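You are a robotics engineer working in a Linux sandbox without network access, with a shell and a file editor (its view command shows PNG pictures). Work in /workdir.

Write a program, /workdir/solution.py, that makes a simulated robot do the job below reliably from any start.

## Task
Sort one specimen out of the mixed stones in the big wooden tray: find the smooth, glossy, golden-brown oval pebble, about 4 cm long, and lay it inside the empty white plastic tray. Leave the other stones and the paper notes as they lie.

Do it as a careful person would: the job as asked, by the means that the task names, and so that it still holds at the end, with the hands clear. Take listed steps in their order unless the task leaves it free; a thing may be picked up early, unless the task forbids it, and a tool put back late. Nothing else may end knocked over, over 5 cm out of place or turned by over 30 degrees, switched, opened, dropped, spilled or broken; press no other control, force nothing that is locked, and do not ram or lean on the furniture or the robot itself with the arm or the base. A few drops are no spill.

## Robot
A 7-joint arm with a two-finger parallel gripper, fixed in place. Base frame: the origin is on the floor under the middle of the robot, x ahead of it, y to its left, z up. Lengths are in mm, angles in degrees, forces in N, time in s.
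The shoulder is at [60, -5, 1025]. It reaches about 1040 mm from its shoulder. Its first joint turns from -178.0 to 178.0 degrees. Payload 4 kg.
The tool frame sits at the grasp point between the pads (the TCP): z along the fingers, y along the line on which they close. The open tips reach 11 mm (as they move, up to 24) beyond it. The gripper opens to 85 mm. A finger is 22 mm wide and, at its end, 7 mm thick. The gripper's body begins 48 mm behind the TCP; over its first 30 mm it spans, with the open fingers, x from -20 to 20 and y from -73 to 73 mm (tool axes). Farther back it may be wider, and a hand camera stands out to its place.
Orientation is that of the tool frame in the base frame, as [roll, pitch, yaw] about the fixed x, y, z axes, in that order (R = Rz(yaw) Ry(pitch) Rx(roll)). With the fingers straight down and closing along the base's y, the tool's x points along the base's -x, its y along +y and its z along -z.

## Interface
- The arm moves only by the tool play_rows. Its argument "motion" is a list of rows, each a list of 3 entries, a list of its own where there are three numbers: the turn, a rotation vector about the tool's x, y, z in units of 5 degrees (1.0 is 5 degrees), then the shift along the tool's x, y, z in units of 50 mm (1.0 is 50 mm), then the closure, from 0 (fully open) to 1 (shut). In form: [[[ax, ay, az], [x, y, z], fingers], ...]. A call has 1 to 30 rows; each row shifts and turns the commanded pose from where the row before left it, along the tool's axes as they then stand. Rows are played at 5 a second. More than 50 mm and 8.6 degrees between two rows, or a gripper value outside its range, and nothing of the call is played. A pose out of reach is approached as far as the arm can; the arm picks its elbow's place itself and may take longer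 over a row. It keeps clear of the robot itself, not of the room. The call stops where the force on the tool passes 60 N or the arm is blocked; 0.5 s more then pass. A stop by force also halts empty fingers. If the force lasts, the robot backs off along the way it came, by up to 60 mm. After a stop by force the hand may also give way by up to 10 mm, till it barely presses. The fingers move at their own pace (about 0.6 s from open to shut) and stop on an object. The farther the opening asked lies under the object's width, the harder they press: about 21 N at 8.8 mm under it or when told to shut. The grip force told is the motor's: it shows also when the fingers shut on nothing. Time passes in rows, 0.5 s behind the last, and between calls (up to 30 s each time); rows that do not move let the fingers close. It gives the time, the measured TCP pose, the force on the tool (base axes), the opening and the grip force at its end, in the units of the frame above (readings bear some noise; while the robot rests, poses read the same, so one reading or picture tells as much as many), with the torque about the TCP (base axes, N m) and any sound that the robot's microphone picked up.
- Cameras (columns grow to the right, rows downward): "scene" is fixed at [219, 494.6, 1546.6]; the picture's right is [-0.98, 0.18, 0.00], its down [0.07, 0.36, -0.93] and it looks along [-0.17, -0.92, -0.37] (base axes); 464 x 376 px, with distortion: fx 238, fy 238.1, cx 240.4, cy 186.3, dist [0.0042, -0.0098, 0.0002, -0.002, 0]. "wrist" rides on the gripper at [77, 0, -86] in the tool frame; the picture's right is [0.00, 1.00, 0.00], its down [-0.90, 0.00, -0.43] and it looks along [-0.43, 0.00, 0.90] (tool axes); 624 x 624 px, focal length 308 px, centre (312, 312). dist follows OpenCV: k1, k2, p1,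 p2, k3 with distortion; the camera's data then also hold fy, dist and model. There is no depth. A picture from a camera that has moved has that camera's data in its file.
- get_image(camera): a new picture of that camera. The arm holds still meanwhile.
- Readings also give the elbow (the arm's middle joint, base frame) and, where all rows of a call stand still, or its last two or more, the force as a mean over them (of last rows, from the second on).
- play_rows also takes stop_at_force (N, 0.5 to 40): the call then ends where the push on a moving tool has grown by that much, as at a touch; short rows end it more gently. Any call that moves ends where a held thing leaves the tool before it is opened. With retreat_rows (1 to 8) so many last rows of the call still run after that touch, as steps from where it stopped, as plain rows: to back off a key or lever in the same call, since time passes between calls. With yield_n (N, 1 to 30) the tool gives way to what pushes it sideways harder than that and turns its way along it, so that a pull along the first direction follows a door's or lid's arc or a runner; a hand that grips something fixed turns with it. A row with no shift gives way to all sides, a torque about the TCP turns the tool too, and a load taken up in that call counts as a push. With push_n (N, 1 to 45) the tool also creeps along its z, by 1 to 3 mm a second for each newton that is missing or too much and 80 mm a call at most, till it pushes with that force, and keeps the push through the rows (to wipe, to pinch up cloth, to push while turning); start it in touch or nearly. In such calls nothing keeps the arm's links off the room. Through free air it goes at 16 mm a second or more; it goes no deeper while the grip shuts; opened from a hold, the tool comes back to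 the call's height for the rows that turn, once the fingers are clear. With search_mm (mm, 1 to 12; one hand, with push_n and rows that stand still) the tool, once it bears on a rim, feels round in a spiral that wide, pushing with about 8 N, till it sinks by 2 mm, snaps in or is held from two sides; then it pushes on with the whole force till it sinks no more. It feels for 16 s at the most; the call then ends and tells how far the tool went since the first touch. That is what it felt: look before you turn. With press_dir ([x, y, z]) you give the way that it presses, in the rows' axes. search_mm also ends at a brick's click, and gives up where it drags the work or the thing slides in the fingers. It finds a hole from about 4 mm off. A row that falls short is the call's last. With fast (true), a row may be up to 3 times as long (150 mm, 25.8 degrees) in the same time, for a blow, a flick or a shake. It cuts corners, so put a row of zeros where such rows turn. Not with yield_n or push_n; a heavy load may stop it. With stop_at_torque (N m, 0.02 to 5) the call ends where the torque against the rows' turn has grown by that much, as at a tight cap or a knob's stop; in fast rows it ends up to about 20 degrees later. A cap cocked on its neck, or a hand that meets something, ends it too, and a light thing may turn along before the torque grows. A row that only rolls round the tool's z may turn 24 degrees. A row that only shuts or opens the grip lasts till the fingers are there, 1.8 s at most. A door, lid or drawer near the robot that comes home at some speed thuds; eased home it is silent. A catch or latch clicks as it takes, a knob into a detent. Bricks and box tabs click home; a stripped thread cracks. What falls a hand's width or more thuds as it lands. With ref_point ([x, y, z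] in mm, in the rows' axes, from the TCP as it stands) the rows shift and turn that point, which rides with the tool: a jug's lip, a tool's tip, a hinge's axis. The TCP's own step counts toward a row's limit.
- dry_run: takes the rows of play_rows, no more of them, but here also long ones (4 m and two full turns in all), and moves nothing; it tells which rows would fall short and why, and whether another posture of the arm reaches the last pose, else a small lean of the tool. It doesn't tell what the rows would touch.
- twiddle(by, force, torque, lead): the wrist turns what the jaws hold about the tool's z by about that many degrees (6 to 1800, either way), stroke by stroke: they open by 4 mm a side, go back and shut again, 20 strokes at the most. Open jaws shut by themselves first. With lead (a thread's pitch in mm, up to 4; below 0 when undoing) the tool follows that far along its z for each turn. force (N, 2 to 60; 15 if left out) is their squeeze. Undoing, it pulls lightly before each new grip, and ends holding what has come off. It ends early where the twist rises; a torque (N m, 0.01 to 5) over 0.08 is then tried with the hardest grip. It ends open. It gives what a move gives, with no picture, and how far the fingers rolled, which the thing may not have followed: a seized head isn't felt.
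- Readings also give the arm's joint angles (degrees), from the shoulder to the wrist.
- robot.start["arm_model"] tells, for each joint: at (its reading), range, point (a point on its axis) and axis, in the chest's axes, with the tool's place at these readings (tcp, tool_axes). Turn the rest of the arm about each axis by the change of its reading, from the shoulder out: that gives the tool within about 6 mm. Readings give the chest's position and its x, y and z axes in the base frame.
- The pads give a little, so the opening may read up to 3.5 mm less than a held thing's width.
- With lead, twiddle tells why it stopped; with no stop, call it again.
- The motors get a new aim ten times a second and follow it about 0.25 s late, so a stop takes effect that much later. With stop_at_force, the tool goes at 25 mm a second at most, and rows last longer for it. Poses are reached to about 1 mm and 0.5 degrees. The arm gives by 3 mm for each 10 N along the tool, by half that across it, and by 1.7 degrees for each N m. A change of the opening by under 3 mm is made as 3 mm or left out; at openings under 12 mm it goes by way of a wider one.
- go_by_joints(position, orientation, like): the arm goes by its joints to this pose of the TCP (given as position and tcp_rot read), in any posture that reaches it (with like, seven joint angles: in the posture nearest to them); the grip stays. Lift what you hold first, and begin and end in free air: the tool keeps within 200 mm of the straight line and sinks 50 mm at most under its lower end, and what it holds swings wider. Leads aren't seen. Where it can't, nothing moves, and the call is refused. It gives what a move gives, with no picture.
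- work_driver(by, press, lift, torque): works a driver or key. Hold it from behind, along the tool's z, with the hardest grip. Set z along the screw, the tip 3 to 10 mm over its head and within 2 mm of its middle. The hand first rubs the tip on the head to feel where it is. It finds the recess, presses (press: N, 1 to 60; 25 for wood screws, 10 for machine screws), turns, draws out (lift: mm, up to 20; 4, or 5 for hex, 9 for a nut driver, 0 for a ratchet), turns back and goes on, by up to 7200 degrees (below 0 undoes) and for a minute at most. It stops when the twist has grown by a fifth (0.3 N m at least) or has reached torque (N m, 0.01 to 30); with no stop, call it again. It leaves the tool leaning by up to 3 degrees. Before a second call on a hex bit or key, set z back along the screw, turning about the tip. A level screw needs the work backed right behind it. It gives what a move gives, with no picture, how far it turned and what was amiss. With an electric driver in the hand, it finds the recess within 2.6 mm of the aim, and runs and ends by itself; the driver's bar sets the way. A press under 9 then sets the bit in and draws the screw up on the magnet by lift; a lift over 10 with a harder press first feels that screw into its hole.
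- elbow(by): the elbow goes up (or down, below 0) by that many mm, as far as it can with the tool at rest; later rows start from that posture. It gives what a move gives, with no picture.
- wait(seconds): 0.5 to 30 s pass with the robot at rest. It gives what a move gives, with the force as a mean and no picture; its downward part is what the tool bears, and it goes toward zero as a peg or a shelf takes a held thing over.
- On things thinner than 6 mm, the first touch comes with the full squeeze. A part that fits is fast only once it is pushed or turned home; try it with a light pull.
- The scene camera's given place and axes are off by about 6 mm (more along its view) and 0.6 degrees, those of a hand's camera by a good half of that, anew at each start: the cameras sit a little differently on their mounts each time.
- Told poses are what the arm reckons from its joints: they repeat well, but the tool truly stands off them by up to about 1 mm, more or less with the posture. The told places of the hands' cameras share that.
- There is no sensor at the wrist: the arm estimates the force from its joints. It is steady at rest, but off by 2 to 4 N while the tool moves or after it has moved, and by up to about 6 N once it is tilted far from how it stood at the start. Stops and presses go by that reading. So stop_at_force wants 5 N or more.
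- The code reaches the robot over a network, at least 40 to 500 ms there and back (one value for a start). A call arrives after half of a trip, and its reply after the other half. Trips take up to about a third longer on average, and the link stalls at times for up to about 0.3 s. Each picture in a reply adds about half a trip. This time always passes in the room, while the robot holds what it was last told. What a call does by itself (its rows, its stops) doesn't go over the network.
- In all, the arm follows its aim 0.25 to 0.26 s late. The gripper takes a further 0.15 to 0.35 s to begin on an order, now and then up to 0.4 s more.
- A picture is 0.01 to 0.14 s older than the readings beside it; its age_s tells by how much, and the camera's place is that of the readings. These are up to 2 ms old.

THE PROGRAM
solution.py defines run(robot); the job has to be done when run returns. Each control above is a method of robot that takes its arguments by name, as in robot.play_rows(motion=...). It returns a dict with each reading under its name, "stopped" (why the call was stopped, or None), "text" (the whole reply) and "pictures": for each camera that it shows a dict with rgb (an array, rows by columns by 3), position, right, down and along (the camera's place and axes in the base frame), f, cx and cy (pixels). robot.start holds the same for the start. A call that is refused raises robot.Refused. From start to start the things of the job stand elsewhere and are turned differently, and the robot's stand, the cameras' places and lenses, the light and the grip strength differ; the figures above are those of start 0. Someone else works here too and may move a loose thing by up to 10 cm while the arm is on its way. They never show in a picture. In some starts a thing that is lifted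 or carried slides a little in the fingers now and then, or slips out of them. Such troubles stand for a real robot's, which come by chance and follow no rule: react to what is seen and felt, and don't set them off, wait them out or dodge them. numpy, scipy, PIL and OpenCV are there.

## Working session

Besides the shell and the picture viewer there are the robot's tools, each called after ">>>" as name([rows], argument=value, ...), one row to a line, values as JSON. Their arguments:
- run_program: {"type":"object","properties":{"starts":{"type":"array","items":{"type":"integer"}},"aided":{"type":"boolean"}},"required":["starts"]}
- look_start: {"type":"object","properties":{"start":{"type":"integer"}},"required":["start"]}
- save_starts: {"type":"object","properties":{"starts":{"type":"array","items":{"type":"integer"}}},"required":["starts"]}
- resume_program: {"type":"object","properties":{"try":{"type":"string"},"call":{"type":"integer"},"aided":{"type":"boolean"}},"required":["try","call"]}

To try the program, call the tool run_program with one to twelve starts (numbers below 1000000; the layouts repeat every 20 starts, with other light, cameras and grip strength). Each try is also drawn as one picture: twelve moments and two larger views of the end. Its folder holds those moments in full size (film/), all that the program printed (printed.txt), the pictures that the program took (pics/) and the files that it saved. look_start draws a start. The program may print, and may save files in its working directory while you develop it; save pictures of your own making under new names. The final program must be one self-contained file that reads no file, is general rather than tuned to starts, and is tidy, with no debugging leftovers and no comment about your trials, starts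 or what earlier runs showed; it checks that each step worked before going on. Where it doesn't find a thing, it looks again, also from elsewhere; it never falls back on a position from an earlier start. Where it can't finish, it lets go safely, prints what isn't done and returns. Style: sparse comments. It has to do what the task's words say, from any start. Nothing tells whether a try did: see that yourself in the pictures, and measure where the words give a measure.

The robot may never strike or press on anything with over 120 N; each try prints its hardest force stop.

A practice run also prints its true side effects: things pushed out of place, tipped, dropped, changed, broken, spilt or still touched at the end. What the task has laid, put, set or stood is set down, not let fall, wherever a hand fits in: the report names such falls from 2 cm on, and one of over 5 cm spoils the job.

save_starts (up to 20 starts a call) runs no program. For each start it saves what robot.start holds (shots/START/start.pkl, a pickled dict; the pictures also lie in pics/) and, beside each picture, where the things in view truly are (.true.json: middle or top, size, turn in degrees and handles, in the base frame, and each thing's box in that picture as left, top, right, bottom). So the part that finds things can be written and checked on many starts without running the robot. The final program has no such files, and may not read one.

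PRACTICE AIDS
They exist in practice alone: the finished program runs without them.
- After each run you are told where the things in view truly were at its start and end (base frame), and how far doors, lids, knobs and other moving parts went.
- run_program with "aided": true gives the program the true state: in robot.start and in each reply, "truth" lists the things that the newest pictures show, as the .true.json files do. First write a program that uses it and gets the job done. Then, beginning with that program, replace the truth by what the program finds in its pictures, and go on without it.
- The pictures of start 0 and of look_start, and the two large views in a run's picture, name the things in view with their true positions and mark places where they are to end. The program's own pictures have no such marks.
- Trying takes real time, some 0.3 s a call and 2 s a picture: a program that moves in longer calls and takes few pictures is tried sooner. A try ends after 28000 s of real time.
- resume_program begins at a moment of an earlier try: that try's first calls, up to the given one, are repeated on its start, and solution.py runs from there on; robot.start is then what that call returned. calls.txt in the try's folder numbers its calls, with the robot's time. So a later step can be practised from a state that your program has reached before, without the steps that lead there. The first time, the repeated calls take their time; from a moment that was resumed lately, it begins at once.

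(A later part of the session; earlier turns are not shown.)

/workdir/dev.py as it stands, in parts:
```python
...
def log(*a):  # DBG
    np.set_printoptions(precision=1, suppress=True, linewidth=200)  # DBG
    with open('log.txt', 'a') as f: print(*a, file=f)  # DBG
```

>>> run_program(starts=[471638,300000,300001,300002,300003,300004,300005,300006,300007,300008])

```text
start 471638: the program ran to its end; ended at 71 s after 34 calls; force stops 0; side effects: none; picture: runs/019_start471638/film.png
truly, at the start (base frame, mm): tumbled carnelian middle [231.0, -673.0, 820.0], turned -180.0 degrees; wash tray top [57.0, -399.0, 804.0], turned -166.0 degrees; white plastic tray middle [57.0, -399.0, 812.0], turned -166.0 degrees; peach stilbite on basalt middle [232.0, -568.0, 820.0], turned -180.0 degrees; red agate geode middle [305.0, -565.0, 819.0], turned 180.0 degrees; green stilbite note middle [234.0, -562.0, 808.0], its own corners [[264.0, -540.0, 808.0], [206.0, -539.0, 808.0], [217.0, -591.0, 808.0], [255.0, -588.0, 808.0]], 100% lying open; narrow geode half middle [332.0, -576.0, 817.0], turned 180.0 degrees; bismuth crystal middle [156.0, -572.0, 816.0], turned 180.0 degrees; green bismuth note middle [170.0, -574.0, 808.0], its own corners [[193.0, -551.0, 809.0], [151.0, -546.0, 808.0], [143.0, -598.0, 808.0], [198.0, -596.0, 808.0]], 100% lying open; dark blue dyed geode half middle [399.0, -561.0, 817.0], turned 180.0 degrees; big amethyst cluster middle [77.0, -562.0, 829.0], turned -180.0 degrees
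truly, at the end (base frame, mm): tumbled carnelian middle [58.0, -401.0, 815.0], turned 180.0 degrees; wash tray top [57.0, -399.0, 804.0], turned -166.0 degrees; white plastic tray middle [57.0, -399.0, 812.0], turned -166.0 degrees; big amethyst cluster middle [77.0, -562.0, 829.0], turned -180.0 degrees; small bismuth bar middle [149.0, -553.0, 812.0], turned -180.0 degrees; bismuth crystal middle [156.0, -572.0, 816.0], turned 180.0 degrees; long dark amethyst middle [109.0, -605.0, 824.0], turned -180.0 degrees; green bismuth note middle [170.0, -574.0, 808.0], its own corners [[193.0, -551.0, 809.0], [151.0, -546.0, 808.0], [143.0, -598.0, 808.0], [198.0, -596.0, 808.0]], 100% lying open; peach stilbite on basalt middle [232.0, -568.0, 820.0], turned -180.0 degrees; green stilbite note middle [234.0, -562.0, 808.0], its own corners [[264.0, -540.0, 808.0], [206.0, -539.0, 808.0], [217.0, -591.0, 808.0], [255.0, -588.0, 808.0]], 100% lying open; white magnesite slab middle [175.0, -633.0, 815.0], turned 180.0 degrees; porcelain streak plate middle [-120.0, -590.0, 803.0], turned -180.0 degrees; long pink dolomite middle [144.0, -668.0, 816.0], turned 180.0 degrees; red agate geode middle [305.0, -565.0, 819.0], turned 180.0 degrees; green agate note middle [266.0, -639.0, 810.0], its own corners [[284.0, -608.0, 808.0], [242.0, -616.0, 808.0], [228.0, -653.0, 808.0], [291.0, -661.0, 819.0]], 100% lying open; orange baryte cluster middle [163.0, -702.0, 826.0], turned 180.0 degrees
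The pebble lies in the white tray.

start 300000: the program ran to its end; ended at 60 s after 34 calls; force stops 0; side effects: none; picture: runs/019_start300000/film.png
truly, at the start (base frame, mm): tumbled carnelian middle [331.0, -723.0, 820.0], turned -180.0 degrees; wash tray top [353.0, -362.0, 804.0], turned -57.0 degrees; big amethyst cluster middle [177.0, -612.0, 829.0], turned -180.0 degrees; pale amethyst middle [159.0, -659.0, 829.0], turned 180.0 degrees; pink amethyst note middle [179.0, -651.0, 808.0], its own corners [[201.0, -626.0, 808.0], [152.0, -633.0, 808.0], [157.0, -672.0, 808.0], [199.0, -677.0, 808.0]], 100% lying open; long dark amethyst middle [209.0, -655.0, 824.0], turned -180.0 degrees; bismuth crystal middle [256.0, -622.0, 816.0], turned 180.0 degrees; small dark amethyst middle [151.0, -683.0, 818.0], turned 180.0 degrees; porcelain streak plate middle [-20.0, -640.0, 803.0], turned -180.0 degrees; green bismuth note middle [270.0, -624.0, 808.0], its own corners [[293.0, -601.0, 809.0], [251.0, -596.0, 808.0], [243.0, -648.0, 808.0], [298.0, -646.0, 808.0]], 100% lying open; white plastic tray middle [353.0, -362.0, 812.0], turned -57.0 degrees; alabaster slab middle [270.0, -659.0, 814.0], turned 180.0 degrees; grey and purple jasper middle [172.0, -719.0, 822.0], turned 180.0 degrees; peach stilbite on basalt middle [332.0, -618.0, 820.0], turned -180.0 degrees; green stilbite note middle [334.0, -612.0, 808.0], its own corners [[364.0, -590.0, 808.0], [306.0, -589.0, 808.0], [317.0, -641.0, 808.0], [355.0, -638.0, 808.0]], 100% lying open; green magnesite note middle [281.0, -673.0, 808.0], its own corners [[303.0, -643.0, 809.0], [256.0, -650.0, 808.0], [248.0, -690.0, 808.0], [307.0, -699.0, 808.0]], 100% lying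 open
truly, at the end (base frame, mm): tumbled carnelian middle [353.0, -364.0, 815.0], turned -180.0 degrees; wash tray top [353.0, -362.0, 804.0], turned -57.0 degrees; white plastic tray middle [353.0, -362.0, 812.0], turned -57.0 degrees; peach stilbite on basalt middle [332.0, -618.0, 820.0], turned -180.0 degrees; green stilbite note middle [334.0, -612.0, 808.0], its own corners [[364.0, -590.0, 808.0], [306.0, -589.0, 808.0], [317.0, -641.0, 808.0], [355.0, -638.0, 808.0]], 100% lying open; red agate geode middle [405.0, -615.0, 819.0], turned 180.0 degrees; bismuth crystal middle [256.0, -622.0, 816.0], turned 180.0 degrees; green bismuth note middle [270.0, -624.0, 808.0], its own corners [[293.0, -601.0, 809.0], [251.0, -596.0, 808.0], [243.0, -648.0, 808.0], [298.0, -646.0, 808.0]], 100% lying open; big amethyst cluster middle [177.0, -612.0, 829.0], turned -180.0 degrees; narrow geode half middle [432.0, -626.0, 817.0], turned 180.0 degrees; dark blue dyed geode half middle [499.0, -611.0, 817.0], turned 180.0 degrees; alabaster slab middle [270.0, -659.0, 814.0], turned 180.0 degrees; long dark amethyst middle [209.0, -655.0, 824.0], turned -180.0 degrees; blue agate slice middle [365.0, -664.0, 811.0], turned 180.0 degrees; green magnesite note middle [281.0, -673.0, 808.0], its own corners [[303.0, -643.0, 809.0], [256.0, -650.0, 808.0], [248.0, -690.0, 808.0], [307.0, -699.0, 808.0]], 100% lying open; pink geodes note middle [503.0, -625.0, 808.0], its own corners [[526.0, -596.0, 808.0], [477.0, -604.0, 808.0], [477.0, -647.0, 808.0], [526.0, -655.0, 808.0]], 100% lying open
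The pebble lies in the white tray.

start 300001: the program ran to its end; ended at 112 s after 61 calls; force stops 0; side effects: none; picture: runs/019_start300001/film.png
truly, at the start (base frame, mm): tumbled carnelian middle [281.0, -723.0, 820.0], turned -180.0 degrees; wash tray top [301.0, -347.0, 804.0], turned -165.0 degrees; big amethyst cluster middle [127.0, -612.0, 829.0], turned -180.0 degrees; pale amethyst middle [109.0, -659.0, 829.0], turned 180.0 degrees; small bismuth bar middle [199.0, -603.0, 812.0], turned -180.0 degrees; pink amethyst note middle [129.0, -651.0, 808.0], its own corners [[151.0, -626.0, 808.0], [102.0, -633.0, 808.0], [107.0, -672.0, 808.0], [149.0, -677.0, 808.0]], 100% lying open; long dark amethyst middle [159.0, -655.0, 824.0], turned -180.0 degrees; bismuth crystal middle [206.0, -622.0, 816.0], turned 180.0 degrees; small dark amethyst middle [101.0, -683.0, 818.0], turned 180.0 degrees; porcelain streak plate middle [-70.0, -640.0, 803.0], turned -180.0 degrees; green bismuth note middle [220.0, -624.0, 808.0], its own corners [[243.0, -601.0, 809.0], [201.0, -596.0, 808.0], [193.0, -648.0, 808.0], [248.0, -646.0, 808.0]], 100% lying open; alabaster slab middle [220.0, -659.0, 814.0], turned 180.0 degrees; grey and purple jasper middle [122.0, -719.0, 822.0], turned 180.0 degrees; peach stilbite on basalt middle [282.0, -618.0, 820.0], turned -180.0 degrees; white plastic tray middle [301.0, -347.0, 812.0], turned -165.0 degrees; green magnesite note middle [231.0, -673.0, 808.0], its own corners [[253.0, -643.0, 809.0], [206.0, -650.0, 808.0], [198.0, -690.0, 808.0], [257.0, -699.0, 808.0]], 100% lying open
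truly, at the end (base frame, mm): tumbled carnelian middle [303.0, -349.0, 815.0], turned 177.0 degrees; wash tray top [301.0, -347.0, 804.0], turned -165.0 degrees; white plastic tray middle [301.0, -347.0, 812.0], turned -165.0 degrees; peach stilbite on basalt middle [282.0, -618.0, 820.0], turned -180.0 degrees; small bismuth bar middle [199.0, -603.0, 812.0], turned -180.0 degrees; green stilbite note middle [284.0, -612.0, 808.0], its own corners [[314.0, -590.0, 808.0], [256.0, -589.0, 808.0], [267.0, -641.0, 808.0], [305.0, -638.0, 808.0]], 100% lying open; red agate geode middle [355.0, -615.0, 819.0], turned 180.0 degrees; green bismuth note middle [220.0, -624.0, 808.0], its own corners [[243.0, -601.0, 809.0], [201.0, -596.0, 808.0], [193.0, -648.0, 808.0], [248.0, -646.0, 808.0]], 100% lying open; bismuth crystal middle [206.0, -622.0, 816.0], turned 180.0 degrees; narrow geode half middle [382.0, -626.0, 817.0], turned 180.0 degrees; big amethyst cluster middle [127.0, -612.0, 829.0], turned -180.0 degrees; dark blue dyed geode half middle [449.0, -611.0, 817.0], turned 180.0 degrees; alabaster slab middle [220.0, -659.0, 814.0], turned 180.0 degrees; blue agate slice middle [315.0, -664.0, 811.0], turned 180.0 degrees; long dark amethyst middle [159.0, -655.0, 824.0], turned -180.0 degrees; pink geodes note middle [453.0, -625.0, 808.0], its own corners [[476.0, -596.0, 808.0], [427.0, -604.0, 808.0], [427.0, -647.0, 808.0], [476.0, -655.0, 808.0]], 100% lying open
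The pebble lies in the white tray.

start 300002: the program ran to its end; ended at 51 s after 34 calls; force stops 0; side effects: none; picture: runs/019_start300002/film.png
truly, at the start (base frame, mm): tumbled carnelian middle [281.0, -774.0, 820.0], turned -180.0 degrees; wash tray top [158.0, -445.0, 804.0], turned 37.0 degrees; white plastic tray middle [158.0, -445.0, 812.0], turned 37.0 degrees; big amethyst cluster middle [127.0, -662.0, 829.0], turned -180.0 degrees; small bismuth bar middle [199.0, -653.0, 812.0], turned 180.0 degrees; pale amethyst middle [109.0, -709.0, 829.0], turned 180.0 degrees; bismuth crystal middle [206.0, -672.0, 816.0], turned 180.0 degrees; long dark amethyst middle [159.0, -705.0, 824.0], turned 180.0 degrees; green bismuth note middle [220.0, -674.0, 808.0], its own corners [[243.0, -651.0, 809.0], [201.0, -646.0, 808.0], [193.0, -698.0, 808.0], [247.0, -696.0, 808.0]], 100% lying open
truly, at the end (base frame, mm): tumbled carnelian middle [160.0, -451.0, 815.0], turned 179.0 degrees; wash tray top [158.0, -445.0, 804.0], turned 37.0 degrees; white plastic tray middle [158.0, -445.0, 812.0], turned 37.0 degrees; big amethyst cluster middle [127.0, -662.0, 829.0], turned -180.0 degrees; small bismuth bar middle [199.0, -653.0, 812.0], turned 180.0 degrees; bismuth crystal middle [206.0, -672.0, 816.0], turned 180.0 degrees; green bismuth note middle [220.0, -674.0, 808.0], its own corners [[243.0, -651.0, 809.0], [201.0, -646.0, 808.0], [193.0, -698.0, 808.0], [247.0, -696.0, 808.0]], 100% lying open; peach stilbite on basalt middle [282.0, -669.0, 820.0], turned 180.0 degrees; green stilbite note middle [284.0, -662.0, 808.0], its own corners [[314.0, -641.0, 808.0], [256.0, -639.0, 808.0], [266.0, -691.0, 808.0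], [305.0, -688.0, 808.0]], 100% lying open; long dark amethyst middle [159.0, -705.0, 824.0], turned 180.0 degrees; pale amethyst middle [109.0, -709.0, 829.0], turned 180.0 degrees; alabaster slab middle [220.0, -709.0, 814.0], turned 180.0 degrees; red agate geode middle [355.0, -665.0, 819.0], turned 180.0 degrees; small dark amethyst middle [100.0, -733.0, 818.0], turned 180.0 degrees; green magnesite note middle [231.0, -723.0, 808.0], its own corners [[252.0, -694.0, 809.0], [206.0, -700.0, 808.0], [198.0, -740.0, 808.0], [257.0, -750.0, 808.0]], 100% lying open; white magnesite slab middle [224.0, -733.0, 815.0], turned 180.0 degrees
The pebble lies in the white tray.

start 300003: the program ran to its end; ended at 57 s after 34 calls; force stops 0; side effects: none; picture: runs/019_start300003/film.png
truly, at the start (base frame, mm): tumbled carnelian middle [231.0, -724.0, 820.0], turned -180.0 degrees; wash tray top [100.0, -395.0, 804.0], turned 113.0 degrees; white plastic tray middle [100.0, -395.0, 812.0], turned 113.0 degrees; red agate geode middle [305.0, -615.0, 819.0], turned 180.0 degrees; peach stilbite on basalt middle [232.0, -619.0, 820.0], turned 180.0 degrees; narrow geode half middle [332.0, -626.0, 817.0], turned 180.0 degrees; green stilbite note middle [234.0, -612.0, 808.0], its own corners [[264.0, -591.0, 808.0], [206.0, -589.0, 808.0], [216.0, -641.0, 808.0], [255.0, -638.0, 808.0]], 100% lying open; dark blue dyed geode half middle [399.0, -612.0, 817.0], turned 180.0 degrees; green bismuth note middle [170.0, -624.0, 808.0], its own corners [[193.0, -601.0, 809.0], [151.0, -596.0, 808.0], [143.0, -648.0, 808.0], [197.0, -646.0, 808.0]], 100% lying open; bismuth crystal middle [156.0, -622.0, 816.0], turned 180.0 degrees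; pink geodes note middle [403.0, -626.0, 808.0], its own corners [[426.0, -596.0, 808.0], [377.0, -604.0, 808.0], [376.0, -647.0, 808.0], [426.0, -655.0, 808.0]], 100% lying open; small grey geode half middle [369.0, -654.0, 816.0], turned 180.0 degrees; teal dyed geode half middle [422.0, -637.0, 817.0], turned 180.0 degrees; wide pink geode half middle [331.0, -672.0, 822.0], turned 180.0 degrees; blue agate slice middle [265.0, -665.0, 811.0], turned 180.0 degrees; big amethyst cluster middle [77.0, -612.0, 829.0], turned -180.0 degrees
truly, at the end (base frame, mm): tumbled carnelian middle [102.0, -395.0, 815.0], turned 177.0 degrees; wash tray top [100.0, -395.0, 804.0], turned 113.0 degrees; white plastic tray middle [100.0, -395.0, 812.0], turned 113.0 degrees; big amethyst cluster middle [77.0, -612.0, 829.0], turned -180.0 degrees; bismuth crystal middle [156.0, -622.0, 816.0], turned 180.0 degrees; green bismuth note middle [170.0, -624.0, 808.0], its own corners [[193.0, -601.0, 809.0], [151.0, -596.0, 808.0], [143.0, -648.0, 808.0], [197.0, -646.0, 808.0]], 100% lying open; peach stilbite on basalt middle [232.0, -619.0, 820.0], turned 180.0 degrees; long dark amethyst middle [109.0, -655.0, 824.0], turned 180.0 degrees; pale amethyst middle [59.0, -659.0, 829.0], turned 180.0 degrees; green stilbite note middle [234.0, -612.0, 808.0], its own corners [[264.0, -591.0, 808.0], [206.0, -589.0, 808.0], [216.0, -641.0, 808.0], [255.0, -638.0, 808.0]], 100% lying open; pink amethyst note middle [78.0, -651.0, 808.0], its own corners [[101.0, -626.0, 808.0], [52.0, -633.0, 808.0], [57.0, -672.0, 808.0], [99.0, -677.0, 808.0]], 100% lying open; alabaster slab middle [170.0, -659.0, 814.0], turned 180.0 degrees; small dark amethyst middle [50.0, -683.0, 818.0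], turned 180.0 degrees; green magnesite note middle [181.0, -673.0, 808.0], its own corners [[202.0, -644.0, 809.0], [156.0, -650.0, 808.0], [148.0, -690.0, 808.0], [207.0, -700.0, 808.0]], 100% lying open; red agate geode middle [305.0, -615.0, 819.0], turned 180.0 degrees; white magnesite slab middle [174.0, -683.0, 815.0], turned 180.0 degrees
The pebble lies in the white tray.

start 300004: the program ran to its end; ended at 68 s after 34 calls; force stops 0; side effects: none; picture: runs/019_start300004/film.png
truly, at the start (base frame, mm): tumbled carnelian middle [281.0, -724.0, 820.0], turned -180.0 degrees; wash tray top [277.0, -357.0, 804.0], turned 166.0 degrees; big amethyst cluster middle [127.0, -612.0, 829.0], turned -180.0 degrees; white plastic tray middle [277.0, -357.0, 812.0], turned 166.0 degrees; pale amethyst middle [109.0, -659.0, 829.0], turned 180.0 degrees; bismuth crystal middle [206.0, -622.0, 816.0], turned 180.0 degrees; long dark amethyst middle [159.0, -655.0, 824.0], turned 180.0 degrees; porcelain streak plate middle [-70.0, -640.0, 803.0], turned 180.0 degrees; green bismuth note middle [220.0, -624.0, 808.0], its own corners [[243.0, -601.0, 809.0], [201.0, -596.0, 808.0], [193.0, -648.0, 808.0], [247.0, -646.0, 808.0]], 100% lying open; alabaster slab middle [220.0, -659.0, 814.0], turned 180.0 degrees; peach stilbite on basalt middle [282.0, -619.0, 820.0], turned 180.0 degrees; green stilbite note middle [284.0, -612.0, 808.0], its own corners [[314.0, -591.0, 808.0], [256.0, -589.0, 808.0], [266.0, -641.0, 808.0], [305.0, -638.0, 808.0]], 100% lying open; grey and purple jasper middle [121.0, -719.0, 822.0], turned 180.0 degrees; green magnesite note middle [231.0, -673.0, 808.0], its own corners [[252.0, -644.0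, 809.0], [206.0, -650.0, 808.0], [198.0, -690.0, 808.0], [257.0, -700.0, 808.0]], 100% lying open
truly, at the end (base frame, mm): tumbled carnelian middle [273.0, -357.0, 815.0], turned 177.0 degrees; wash tray top [277.0, -357.0, 804.0], turned 166.0 degrees; white plastic tray middle [277.0, -357.0, 812.0], turned 166.0 degrees; big amethyst cluster middle [127.0, -612.0, 829.0], turned -180.0 degrees; long dark amethyst middle [159.0, -655.0, 824.0], turned 180.0 degrees; pale amethyst middle [109.0, -659.0, 829.0], turned 180.0 degrees; wide pink geode half middle [381.0, -672.0, 822.0], turned 180.0 degrees; green agate note middle [314.0, -691.0, 810.0], its own corners [[329.0, -659.0, 808.0], [288.0, -671.0, 808.0], [277.0, -709.0, 808.0], [341.0, -711.0, 819.0]], 100% lying open
The pebble lies in the white tray.

start 300005: the program ran to its end; ended at 62 s after 34 calls; force stops 0; side effects: none; picture: runs/019_start300005/film.png
truly, at the start (base frame, mm): tumbled carnelian middle [231.0, -724.0, 820.0], turned -180.0 degrees; wash tray top [365.0, -386.0, 804.0], turned -25.0 degrees; porcelain streak plate middle [-120.0, -640.0, 803.0], turned 180.0 degrees; big amethyst cluster middle [77.0, -612.0, 829.0], turned -180.0 degrees
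truly, at the end (base frame, mm): tumbled carnelian middle [362.0, -388.0, 815.0], turned 180.0 degrees; wash tray top [365.0, -386.0, 804.0], turned -25.0 degrees; white plastic tray middle [365.0, -386.0, 812.0], turned -25.0 degrees; red agate geode middle [305.0, -615.0, 819.0], turned 180.0 degrees; dark blue dyed geode half middle [399.0, -612.0, 817.0], turned 180.0 degrees; narrow geode half middle [332.0, -626.0, 817.0], turned 180.0 degrees; peach stilbite on basalt middle [232.0, -619.0, 820.0], turned 180.0 degrees; green stilbite note middle [234.0, -612.0, 808.0], its own corners [[264.0, -591.0, 808.0], [206.0, -589.0, 808.0], [216.0, -641.0, 808.0], [255.0, -638.0, 808.0]], 100% lying open; pink geodes note middle [403.0, -626.0, 808.0], its own corners [[426.0, -596.0, 808.0], [377.0, -604.0, 808.0], [376.0, -647.0, 808.0], [426.0, -655.0, 808.0]], 100% lying open; teal dyed geode half middle [422.0, -637.0, 817.0], turned 180.0 degrees; small grey geode half middle [369.0, -654.0, 816.0], turned 180.0 degrees; round desert rose middle [510.0, -605.0, 827.0], turned -180.0 degrees; green bismuth note middle [170.0, -624.0, 808.0], its own corners [[193.0, -601.0, 809.0], [151.0, -596.0, 808.0], [143.0, -648.0, 808.0], [197.0, -646.0, 808.0]], 100% lying open; wide pink geode half middle [331.0, -672.0, 822.0], turned 180.0 degrees; bismuth crystal middle [156.0, -622.0, 816.0], turned 180.0 degrees; small gypsum fan middle [465.0, -643.0, 820.0], turned 180.0 degrees
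The pebble lies in the white tray.

start 300006: the program ran to its end; ended at 62 s after 34 calls; force stops 0; side effects: none; picture: runs/019_start300006/film.png
truly, at the start (base frame, mm): tumbled carnelian middle [281.0, -774.0, 820.0], turned -180.0 degrees; wash tray top [208.0, -472.0, 804.0], turned -85.0 degrees; white plastic tray middle [208.0, -472.0, 812.0], turned -85.0 degrees; red agate geode middle [355.0, -665.0, 819.0], turned 180.0 degrees; peach stilbite on basalt middle [282.0, -669.0, 820.0], turned 180.0 degrees
truly, at the end (base frame, mm): tumbled carnelian middle [210.0, -474.0, 815.0], turned 180.0 degrees; wash tray top [208.0, -472.0, 804.0], turned -85.0 degrees; white plastic tray middle [208.0, -472.0, 812.0], turned -85.0 degrees; big amethyst cluster middle [127.0, -662.0, 829.0], turned -180.0 degrees; bismuth crystal middle [206.0, -672.0, 816.0], turned 180.0 degrees; green bismuth note middle [220.0, -674.0, 808.0], its own corners [[243.0, -651.0, 809.0], [201.0, -646.0, 808.0], [193.0, -698.0, 808.0], [247.0, -696.0, 808.0]], 100% lying open; peach stilbite on basalt middle [282.0, -669.0, 820.0], turned 180.0 degrees; green stilbite note middle [284.0, -662.0, 808.0], its own corners [[314.0, -641.0, 808.0], [256.0, -639.0, 808.0], [266.0, -691.0, 808.0], [305.0, -688.0, 808.0]], 100% lying open; long dark amethyst middle [159.0, -705.0, 824.0], turned 180.0 degrees; pale amethyst middle [109.0, -709.0, 829.0], turned 180.0 degrees; alabaster slab middle [220.0, -709.0, 814.0], turned 180.0 degrees; red agate geode middle [355.0, -665.0, 819.0], turned 180.0 degrees; green magnesite note middle [231.0, -723.0, 808.0], its own corners [[252.0, -694.0, 809.0], [206.0, -700.0, 808.0], [198.0, -740.0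, 808.0], [257.0, -750.0, 808.0]], 100% lying open; narrow geode half middle [382.0, -676.0, 817.0], turned 180.0 degrees; white magnesite slab middle [224.0, -733.0, 815.0], turned 180.0 degrees; small dark amethyst middle [100.0, -733.0, 818.0], turned 180.0 degrees
The pebble lies in the white tray.

start 300007: the program ran to its end; ended at 55 s after 34 calls; force stops 0; side effects: none; picture: runs/019_start300007/film.png
truly, at the start (base frame, mm): wash tray top [212.0, -418.0, 804.0], turned -55.0 degrees; white plastic tray middle [212.0, -418.0, 812.0], turned -55.0 degrees; peach stilbite on basalt middle [282.0, -619.0, 820.0], turned 180.0 degrees; red agate geode middle [355.0, -615.0, 819.0], turned 180.0 degrees; green stilbite note middle [284.0, -612.0, 808.0], its own corners [[314.0, -591.0, 808.0], [256.0, -589.0, 808.0], [266.0, -641.0, 808.0], [305.0, -638.0, 808.0]], 100% lying open; narrow geode half middle [382.0, -626.0, 817.0], turned 180.0 degrees; bismuth crystal middle [206.0, -622.0, 816.0], turned 180.0 degrees; green bismuth note middle [220.0, -624.0, 808.0], its own corners [[243.0, -601.0, 809.0], [201.0, -596.0, 808.0], [193.0, -648.0, 808.0], [247.0, -646.0, 808.0]], 100% lying open; dark blue dyed geode half middle [449.0, -612.0, 817.0], turned 180.0 degrees; big amethyst cluster middle [127.0, -612.0, 829.0], turned -180.0 degrees; pink geodes note middle [453.0, -626.0, 808.0], its own corners [[476.0, -596.0, 808.0], [427.0, -604.0, 808.0], [426.0, -647.0, 808.0], [476.0, -655.0, 808.0]], 100% lying open; blue agate slice middle [315.0, -665.0, 811.0], turned 180.0 degrees; alabaster slab middle [220.0, -659.0, 814.0], turned 180.0 degrees; wide pink geode half middle [381.0, -672.0, 822.0], turned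 180.0 degrees; small grey geode half middle [419.0, -654.0, 816.0], turned 180.0 degrees; teal dyed geode half middle [472.0, -637.0, 817.0], turned 180.0 degrees
truly, at the end (base frame, mm): tumbled carnelian middle [213.0, -419.0, 815.0], turned 179.0 degrees; wash tray top [212.0, -418.0, 804.0], turned -55.0 degrees; white plastic tray middle [212.0, -418.0, 812.0], turned -55.0 degrees; big amethyst cluster middle [127.0, -612.0, 829.0], turned -180.0 degrees; pale amethyst middle [109.0, -659.0, 829.0], turned 180.0 degrees; wide pink geode half middle [381.0, -672.0, 822.0], turned 180.0 degrees; long pink dolomite middle [193.0, -718.0, 816.0], turned 180.0 degrees; grey and purple jasper middle [121.0, -719.0, 822.0], turned 180.0 degrees; orange baryte cluster middle [213.0, -753.0, 826.0], turned 180.0 degrees; porcelain streak plate middle [-70.0, -640.0, 803.0], turned 180.0 degrees
The pebble lies in the white tray.

start 300008: the program ran to its end; ended at 57 s after 34 calls; force stops 0; side effects: none; picture: runs/019_start300008/film.png
truly, at the start (base frame, mm): tumbled carnelian middle [231.0, -724.0, 820.0], turned -180.0 degrees; wash tray top [106.0, -421.0, 804.0], turned -109.0 degrees; white plastic tray middle [106.0, -421.0, 812.0], turned -109.0 degrees; big amethyst cluster middle [77.0, -612.0, 829.0], turned -180.0 degrees; pale amethyst middle [59.0, -659.0, 829.0], turned 180.0 degrees; porcelain streak plate middle [-120.0, -640.0, 803.0], turned 180.0 degrees; pink amethyst note middle [78.0, -651.0, 808.0], its own corners [[101.0, -626.0, 808.0], [52.0, -633.0, 808.0], [57.0, -672.0, 808.0], [99.0, -677.0, 808.0]], 100% lying open; long dark amethyst middle [109.0, -655.0, 824.0], turned 180.0 degrees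; bismuth crystal middle [156.0, -622.0, 816.0], turned 180.0 degrees; small dark amethyst middle [50.0, -683.0, 818.0], turned 180.0 degrees; green bismuth note middle [170.0, -624.0, 808.0], its own corners [[193.0, -601.0, 809.0], [151.0, -596.0, 808.0], [143.0, -648.0, 808.0], [197.0, -646.0, 808.0]], 100% lying open
truly, at the end (base frame, mm): tumbled carnelian middle [104.0, -421.0, 815.0], turned 178.0 degrees; wash tray top [106.0, -421.0, 804.0], turned -109.0 degrees; white plastic tray middle [106.0, -421.0, 812.0], turned -109.0 degrees; big amethyst cluster middle [77.0, -612.0, 829.0], turned -180.0 degrees; bismuth crystal middle [156.0, -622.0, 816.0], turned 180.0 degrees; green bismuth note middle [170.0, -624.0, 808.0], its own corners [[193.0, -601.0, 809.0], [151.0, -596.0, 808.0], [143.0, -648.0, 808.0], [197.0, -646.0, 808.0]], 100% lying open; peach stilbite on basalt middle [232.0, -619.0, 820.0], turned 180.0 degrees; long dark amethyst middle [109.0, -655.0, 824.0], turned 180.0 degrees; pale amethyst middle [59.0, -659.0, 829.0], turned 180.0 degrees; green stilbite note middle [234.0, -612.0, 808.0], its own corners [[264.0, -591.0, 808.0], [206.0, -589.0, 808.0], [216.0, -641.0, 808.0], [255.0, -638.0, 808.0]], 100% lying open; pink amethyst note middle [78.0, -651.0, 808.0], its own corners [[101.0, -626.0, 808.0], [52.0, -633.0, 808.0], [57.0, -672.0, 808.0], [99.0, -677.0, 808.0]], 100% lying open; alabaster slab middle [170.0, -659.0, 814.0], turned 180.0 degrees; small dark amethyst middle [50.0, -683.0, 818.0], turned 180.0 degrees; green magnesite note middle [181.0, -673.0, 808.0], its own corners [[202.0, -644.0, 809.0], [156.0, -650.0, 808.0], [148.0, -690.0, 808.0], [207.0, -700.0, 808.0]], 100% lying open; red agate geode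 middle [305.0, -615.0, 819.0], turned 180.0 degrees; white magnesite slab middle [174.0, -683.0, 815.0], turned 180.0 degrees
The pebble lies in the white tray.
```

```bash
cd /workdir && cut -c1-260 runs/019_start300001/log.txt; cat > jm.py <<'E'
import sys,glob,re,numpy as np
np.set_printoptions(precision=0,suppress=True,linewidth=200)
for d in sorted(glob.glob(sys.argv[1])):
    L=open(d+'/log.txt').read().splitlines()
    J=np.array([eval(re.search(r'\[(-?[\d.]+, ){6}-?[\d.]+\]',l).group(0)) for l in L if l.startswith('move')])
    print(d[5:],'min',J.min(0),'max',J.max(0),'short',sum('out of reach' in l for l in L),'unw',sum(l.startswith('unwind') for l in L))
    for l in L:
        if l.startswith('plan'): print('     ',l[:220])
E
python3 jm.py 'runs/019_*'
```

```text
move [ 128.  -405.4 1149.5] [-0.5  0.2  0.1] None [-93.7, 11.5, -17.0, 75.2, 3.6, 90.2, -3.0] 
move [ 283.4 -323.6 1067. ] [ 0.5 -0.1  0.4] None [-78.7, 12.8, -29.4, 89.8, 6.7, 77.7, -6.4] 
tray Tray(centre=array([ 305.1, -354.5,  825. ]), yaw=18) Tray(centre=array([ 305.1, -354.5,  825. ]), yaw=18)
move [ 166.8 -633.5 1079.2] [-0.7 -1.1 -0.7] None [-90.9, 29.3, -17.8, 68.4, 11.4, 58.1, -7.1] 
move [ 251.  -618.4  914.9] [ 0.6  1.  -0.5] None [-81.8, 36.4, -14.5, 89.3, 19.1, 28.1, -15.3] 
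move [ 206.1 -688.6  919.9] [ 0.2 -0.7  0.1] None [-103.7, 52.0, -39.1, 65.8, 16.8, 47.4, 31.5] 
move [ 327.9 -650.7  919.9] [1.  0.5 1.6] None [-57.6, 45.6, 4.4, 67.5, 20.5, 47.6, -54.0] 
move [ 272.9 -688.5  923.4] [-1.2 -0.3  0.3] None [-79.9, 48.1, -15.3, 61.3, 15.3, 50.3, -8.7] 
measure [ 286.  -730.7  817. ] [ 280.8 -721.6  825.5] 0.875104527694539 [1.1 1.1 1.1 1.1] [ 1.   5.1  1.8 -0.4 -0.1 -0.2]
plan [ 280.9 -721.6  824.4] 0 {'cost': 2.3, 'turn': -7.5, 'lean': 9.0, 'roll': 3.0, 'side': 0.0, 'raised': 0.0, 'depth': 6.3, 'offx': 1.3, 'intr': -1.9, 'brush': 0.2, 'width': 36.6}
move [ 277.9 -713.6  920. ] [0.7 0.7 0.5] None [-76.0, 65.8, -14.1, 20.1, 11.2, 85.1, -8.5] 
move [ 277.6 -719.7  880.2] [-0.2 -0.7  0. ] None [-76.5, 67.6, -13.6, 23.5, 11.1, 80.0, -9.0] 
hover [-0.2 -0.7  0. ] [(np.float32(1.08), array([ 0., -1.,  0.]))]
move [ 279.1 -720.3  846.2] [-0.  -0.2 -1.3] None [-76.7, 68.5, -13.3, 27.9, 11.0, 74.7, -9.5] 
move [ 279.4 -720.2  840.2] [0.5 0.6 0.5] None [-76.4, 69.1, -13.1, 27.4, 11.2, 75.1, -9.7] 
down [ 279.4 -720.2  840.2] [0.5 0.6 0.5] None
grip 36.4 29.0 36.57857222699821
move [ 277.1 -720.2  881.1] [ 0.1  0.2 -0.4] None [-76.5, 67.8, -13.2, 22.9, 10.4, 80.5, -8.7] 
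move [ 274.9 -712.3  920. ] [ 0.7  0.3 -0.8] None [-76.2, 65.4, -13.0, 21.1, 10.1, 84.7, -8.7] 
move [ 296.  -307.4  920. ] [-2.1  0.7 -1.1] None [-65.0, 15.1, -16.5, 116.9, 9.9, 40.1, -37.7] 
carry Tray(centre=array([ 305.1, -354.5,  825. ]), yaw=18) Tray(centre=array([ 303.1, -348.5,  825. ]), yaw=12) 36.0
move [ 302.5 -348.7  872.3] [-0.4 -0.5 -0.1] None [-66.2, 24.3, -15.4, 114.5, 14.0, 33.5, -38.9] 
white 0.4472687939426717 0.99743253
move [ 302.5 -348.7  844.3] [ 0.7 -1.1  5.7] stopped in row 6: the held thing left the tool; the commanded pose is now the measured one [-64.4, 26.9, -13.5, 115.7, 15.3, 30.0, -40.3] t: 52.5 | position: [303.2, -349.8, 850.0] | tcp_rot: [-177.2, -8.7, -80.6] |
set [ 302.5 -348.7  832.3] [ 0.7 -1.1 17.7] stopped in row 6: the held thing left the tool; the commanded pose is now the measured one 0.4
move [ 303.2 -349.8  920. ] [  0.3  -0.2 -22.9] stopped in row 3: the held thing left the tool; the commanded pose is now the measured one [-66.3, 21.9, -15.6, 112.0, 11.9, 38.5, -37.0] t: 53.9 | position: [303.5, -350.0, 897.1] | tcp_rot: [-177.2, -8.6, -80.6
move [ 303.3 -349.9  905. ] [0.1 0.3 0.3] None [-66.5, 21.0, -15.8, 111.3, 11.3, 40.0, -36.5] 
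move [ 289.9 -331.  1102. ] [-0.  -0.6 -0.2] None [-71.9, 12.3, -20.9, 83.2, 4.3, 83.6, -3.5] 
move [ 259.1 -288.7  931.1] [-0.6  0.7 -0.1] None [-74.0, 10.4, -21.4, 120.4, 6.5, 42.2, -6.4] 
move [ 215.7 -341.2  920.9] [-0.7 -0.7  0.3] None [-130.0, 20.4, -57.2, 126.9, -7.9, 25.4, 58.6] 
move [ 323.3 -265.7  920.9] [ 0.7  0.8 -0.2] None [-11.6, 10.9, 18.0, 129.1, 37.7, 30.9, -87.2] 
move [ 280.6 -319.3  924.9] [-0.3 -0.5 -0.3] None [-70.5, 9.6, -16.2, 126.4, 5.3, 24.7, -4.4] 
measure [ 303.8 -352.4  817. ] [ 303.2 -351.2  818.6] 0.5120456112199887 [1.2 1.2 1.2 1.2] [ 1.1  5.   4.1 -0.3 -0.1 -0.2]
plan [ 303.3 -351.2  818. ] 0 {'cost': 0.8, 'turn': 52.5, 'lean': 0.0, 'roll': 0.0, 'side': 0.0, 'raised': 0.0, 'depth': 9.0, 'offx': 0.2, 'intr': -2.2, 'brush': 0.0, 'width': 29.0}
move [ 303.3 -351.2  920. ] [ 0.9  0.2 -0.3] None [-74.3, 26.6, -27.0, 100.4, 14.1, 56.3, 39.9] 
move [ 303.3 -351.2  872. ] [-0.3  0.5 -0.3] None [-72.6, 30.6, -24.6, 104.6, 16.4, 48.4, 37.4] 
hover [-0.3  0.5 -0.3] [(np.float32(1.15), array([0., 0., 0.]))]
move [ 303.4 -351.2  838. ] [ 0.1 -0.4  0.2] None [-71.2, 33.9, -22.7, 106.5, 18.3, 43.2, 35.8] 
move [ 303.4 -351.2  832. ] [0.4 0.2 0.4] None [-70.9, 34.5, -22.5, 106.9, 18.8, 42.3, 35.8] 
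down [ 303.4 -351.2  832. ] [0.4 0.2 0.4] None
grip 30.0 29.1 28.974105221773065
move [ 303.7 -350.9  872.5] [-0.3 -0.4  0. ] None [-72.4, 30.5, -24.3, 104.4, 16.1, 48.5, 38.1] 
move [ 303.4 -351.3  920. ] [0.2 0.1 0.4] None [-73.5, 26.3, -25.6, 100.5, 13.3, 56.1, 40.6] 
move [ 259.4 -349.4  920. ] [ 0.3  1.1 -0.9] None [-80.2, 23.6, -27.0, 105.3, 12.9, 54.2, 45.0] 
carry Tray(centre=array([ 304.1, -351.5,  825. ]), yaw=18) Tray(centre=array([ 302.1, -345.5,  825. ]), yaw=18) 30.0
move [ 303.3 -348.2  870. ] [-0.1 -0.3 -0.2] None [-72.2, 30.7, -24.4, 104.8, 16.5, 48.3, 37.6] 
white 0.5381287182260681 0.9914573
move [ 303.3 -348.2  842. ] [-0.9  0.2  0.2] None [-71.4, 33.1, -23.0, 107.1, 17.9, 43.1, 36.4] 
move [ 303.3 -348.2  815. ] [-0.  -0.7 17.2] stopped in row 6: the force on the tool changed by as much as was asked; the commanded pose now lies on the row's line, as far along as the tool got [-70.9, 34.2, -22.3, 107.5, 18.5, 41.7, 36.0] t: 102.9 | position:
set [ 303.3 -348.2  830. ] [-0.  -0.7  2.2] stopped in row 6: the force on the tool changed by as much as was asked; the commanded pose now lies on the row's line, as far along as the tool got 30.0
move [ 303.4 -348.9  872.2] [-0.1  0.6  0.1] None [-72.0, 30.3, -24.0, 104.6, 15.9, 48.5, 38.1] 
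move [ 303.3 -348.3  920. ] [ 0.9  0.  -0.2] None [-72.8, 26.3, -25.2, 100.5, 13.3, 56.5, 40.2] 
move [ 280.9 -317.3 1039.5] [0.3 0.4 0.4] None [-68.5, 9.7, -15.6, 97.5, 3.0, 69.5, -2.6] 
final Tray(centre=array([ 299.1, -348.5,  825. ]), yaw=18) [(np.float32(1.1826628), array([ 303.1, -348.5,  815.5]))]
019_start300000 min [-99.  10. -37.  19.   3.  24. -52.] max [-54.  69.   6. 114.  19.  90.  33.] short 0 unw 0
      plan [ 333.2 -722.9  817.9] 0 {'cost': 2.7, 'turn': -7.5, 'lean': 12.0, 'roll': 3.0, 'side': 0.0, 'raised': 0.0, 'depth': 5.8, 'offx': 1.7, 'intr': -1.8, 'brush': 0.2, 'width': 36.0}
019_start300001 min [-130.   10.  -57.   20.   -8.   25.  -87.] max [-12.  69.  18. 129.  38.  90.  59.] short 0 unw 0
      plan [ 280.9 -721.6  824.4] 0 {'cost': 2.3, 'turn': -7.5, 'lean': 9.0, 'roll': 3.0, 'side': 0.0, 'raised': 0.0, 'depth': 6.3, 'offx': 1.3, 'intr': -1.9, 'brush': 0.2, 'width': 36.6}
      plan [ 303.3 -351.2  818. ] 0 {'cost': 0.8, 'turn': 52.5, 'lean': 0.0, 'roll': 0.0, 'side': 0.0, 'raised': 0.0, 'depth': 9.0, 'offx': 0.2, 'intr': -2.2, 'brush': 0.0, 'width': 29.0}
019_start300002 min [-98.   9. -31.  17.   0.  14. -47.] max [-58.  70.  10. 120.  13.  91.  36.] short 0 unw 0
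      plan [ 281.8 -773.8  821.6] 0 {'cost': 2.9, 'turn': 7.5, 'lean': 18.0, 'roll': 0.0, 'side': 0.0, 'raised': 0.0, 'depth': 6.2, 'offx': 2.5, 'intr': -1.9, 'brush': 0.3, 'width': 35.5}
019_start300003 min [-98.   9. -15.  18. -12.  25. -36.] max [-46.  71.  34. 119.   5.  90.  95.] short 0 unw 0
      plan [ 231.1 -723.2  817. ] 0 {'cost': 1.9, 'turn': 82.5, 'lean': 0.0, 'roll': -6.0, 'side': 0.0, 'raised': 0.0, 'depth': 7.1, 'offx': 0.9, 'intr': -1.4, 'brush': 0.1, 'width': 29.4}
019_start300004 min [-104.   11.  -38.   18.    3.   23.  -52.] max [-54.  73.  10. 120.  17.  90.  60.] short 0 unw 0
      plan [ 280.3 -724.3  814.1] 0 {'cost': 2.5, 'turn': 60.0, 'lean': 12.0, 'roll': -3.0, 'side': 0.0, 'raised': 0.0, 'depth': 5.8, 'offx': 1.5, 'intr': -2.2, 'brush': 0.0, 'width': 29.3}
019_start300005 min [-104.   11.  -26.   16.   -1.   25.  -44.] max [-51.  70.  23. 102.  16.  91.  73.] short 0 unw 0
      plan [ 232.3 -723.8  815.5] 0 {'cost': 1.9, 'turn': 75.0, 'lean': 3.0, 'roll': -6.0, 'side': 0.0, 'raised': 0.0, 'depth': 6.6, 'offx': 0.3, 'intr': -1.9, 'brush': 0.1, 'width': 29.3}
019_start300006 min [-97.   9. -26.  18.  -0.  17. -45.] max [-56.  69.  16. 116.   7.  90.  39.] short 0 unw 0
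      plan [ 280.4 -772.4  820.6] 0 {'cost': 3.0, 'turn': 7.5, 'lean': 18.0, 'roll': 0.0, 'side': 0.0, 'raised': 0.0, 'depth': 6.2, 'offx': 2.6, 'intr': -1.5, 'brush': 0.3, 'width': 35.5}
019_start300007 min [-101.    9.  -30.   19.   -0.   26.  -47.] max [-50.  69.  18. 115.   8.  90.  39.] short 0 unw 0
      plan [ 283.4 -724.6  817.3] 0 {'cost': 2.2, 'turn': -7.5, 'lean': 9.0, 'roll': 3.0, 'side': 0.0, 'raised': 0.0, 'depth': 6.4, 'offx': 1.3, 'intr': -1.6, 'brush': 0.2, 'width': 36.1}
019_start300008 min [-119.   10.  -38.   17.    2.   25.  -54.] max [-58.  71.   9. 114.  26.  90.  74.] short 0 unw 0
      plan [ 232.1 -724.   817.9] 0 {'cost': 1.9, 'turn': 75.0, 'lean': 3.0, 'roll': -6.0, 'side': 0.0, 'raised': 0.0, 'depth': 6.6, 'offx': 0.2, 'intr': -2.0, 'brush': 0.0, 'width': 29.5}
019_start471638 min [-106.    8.  -25.   20.   -6.   21.  -41.] max [-42.  67.  31. 112.   9.  95.  91.] short 0 unw 0
      plan [ 230.2 -672.3  823.3] 0 {'cost': 0.9, 'turn': 75.0, 'lean': 0.0, 'roll': 0.0, 'side': 0.0, 'raised': 0.0, 'depth': 8.7, 'offx': 0.1, 'intr': -2.0, 'brush': 0.0, 'width': 29.5}
```

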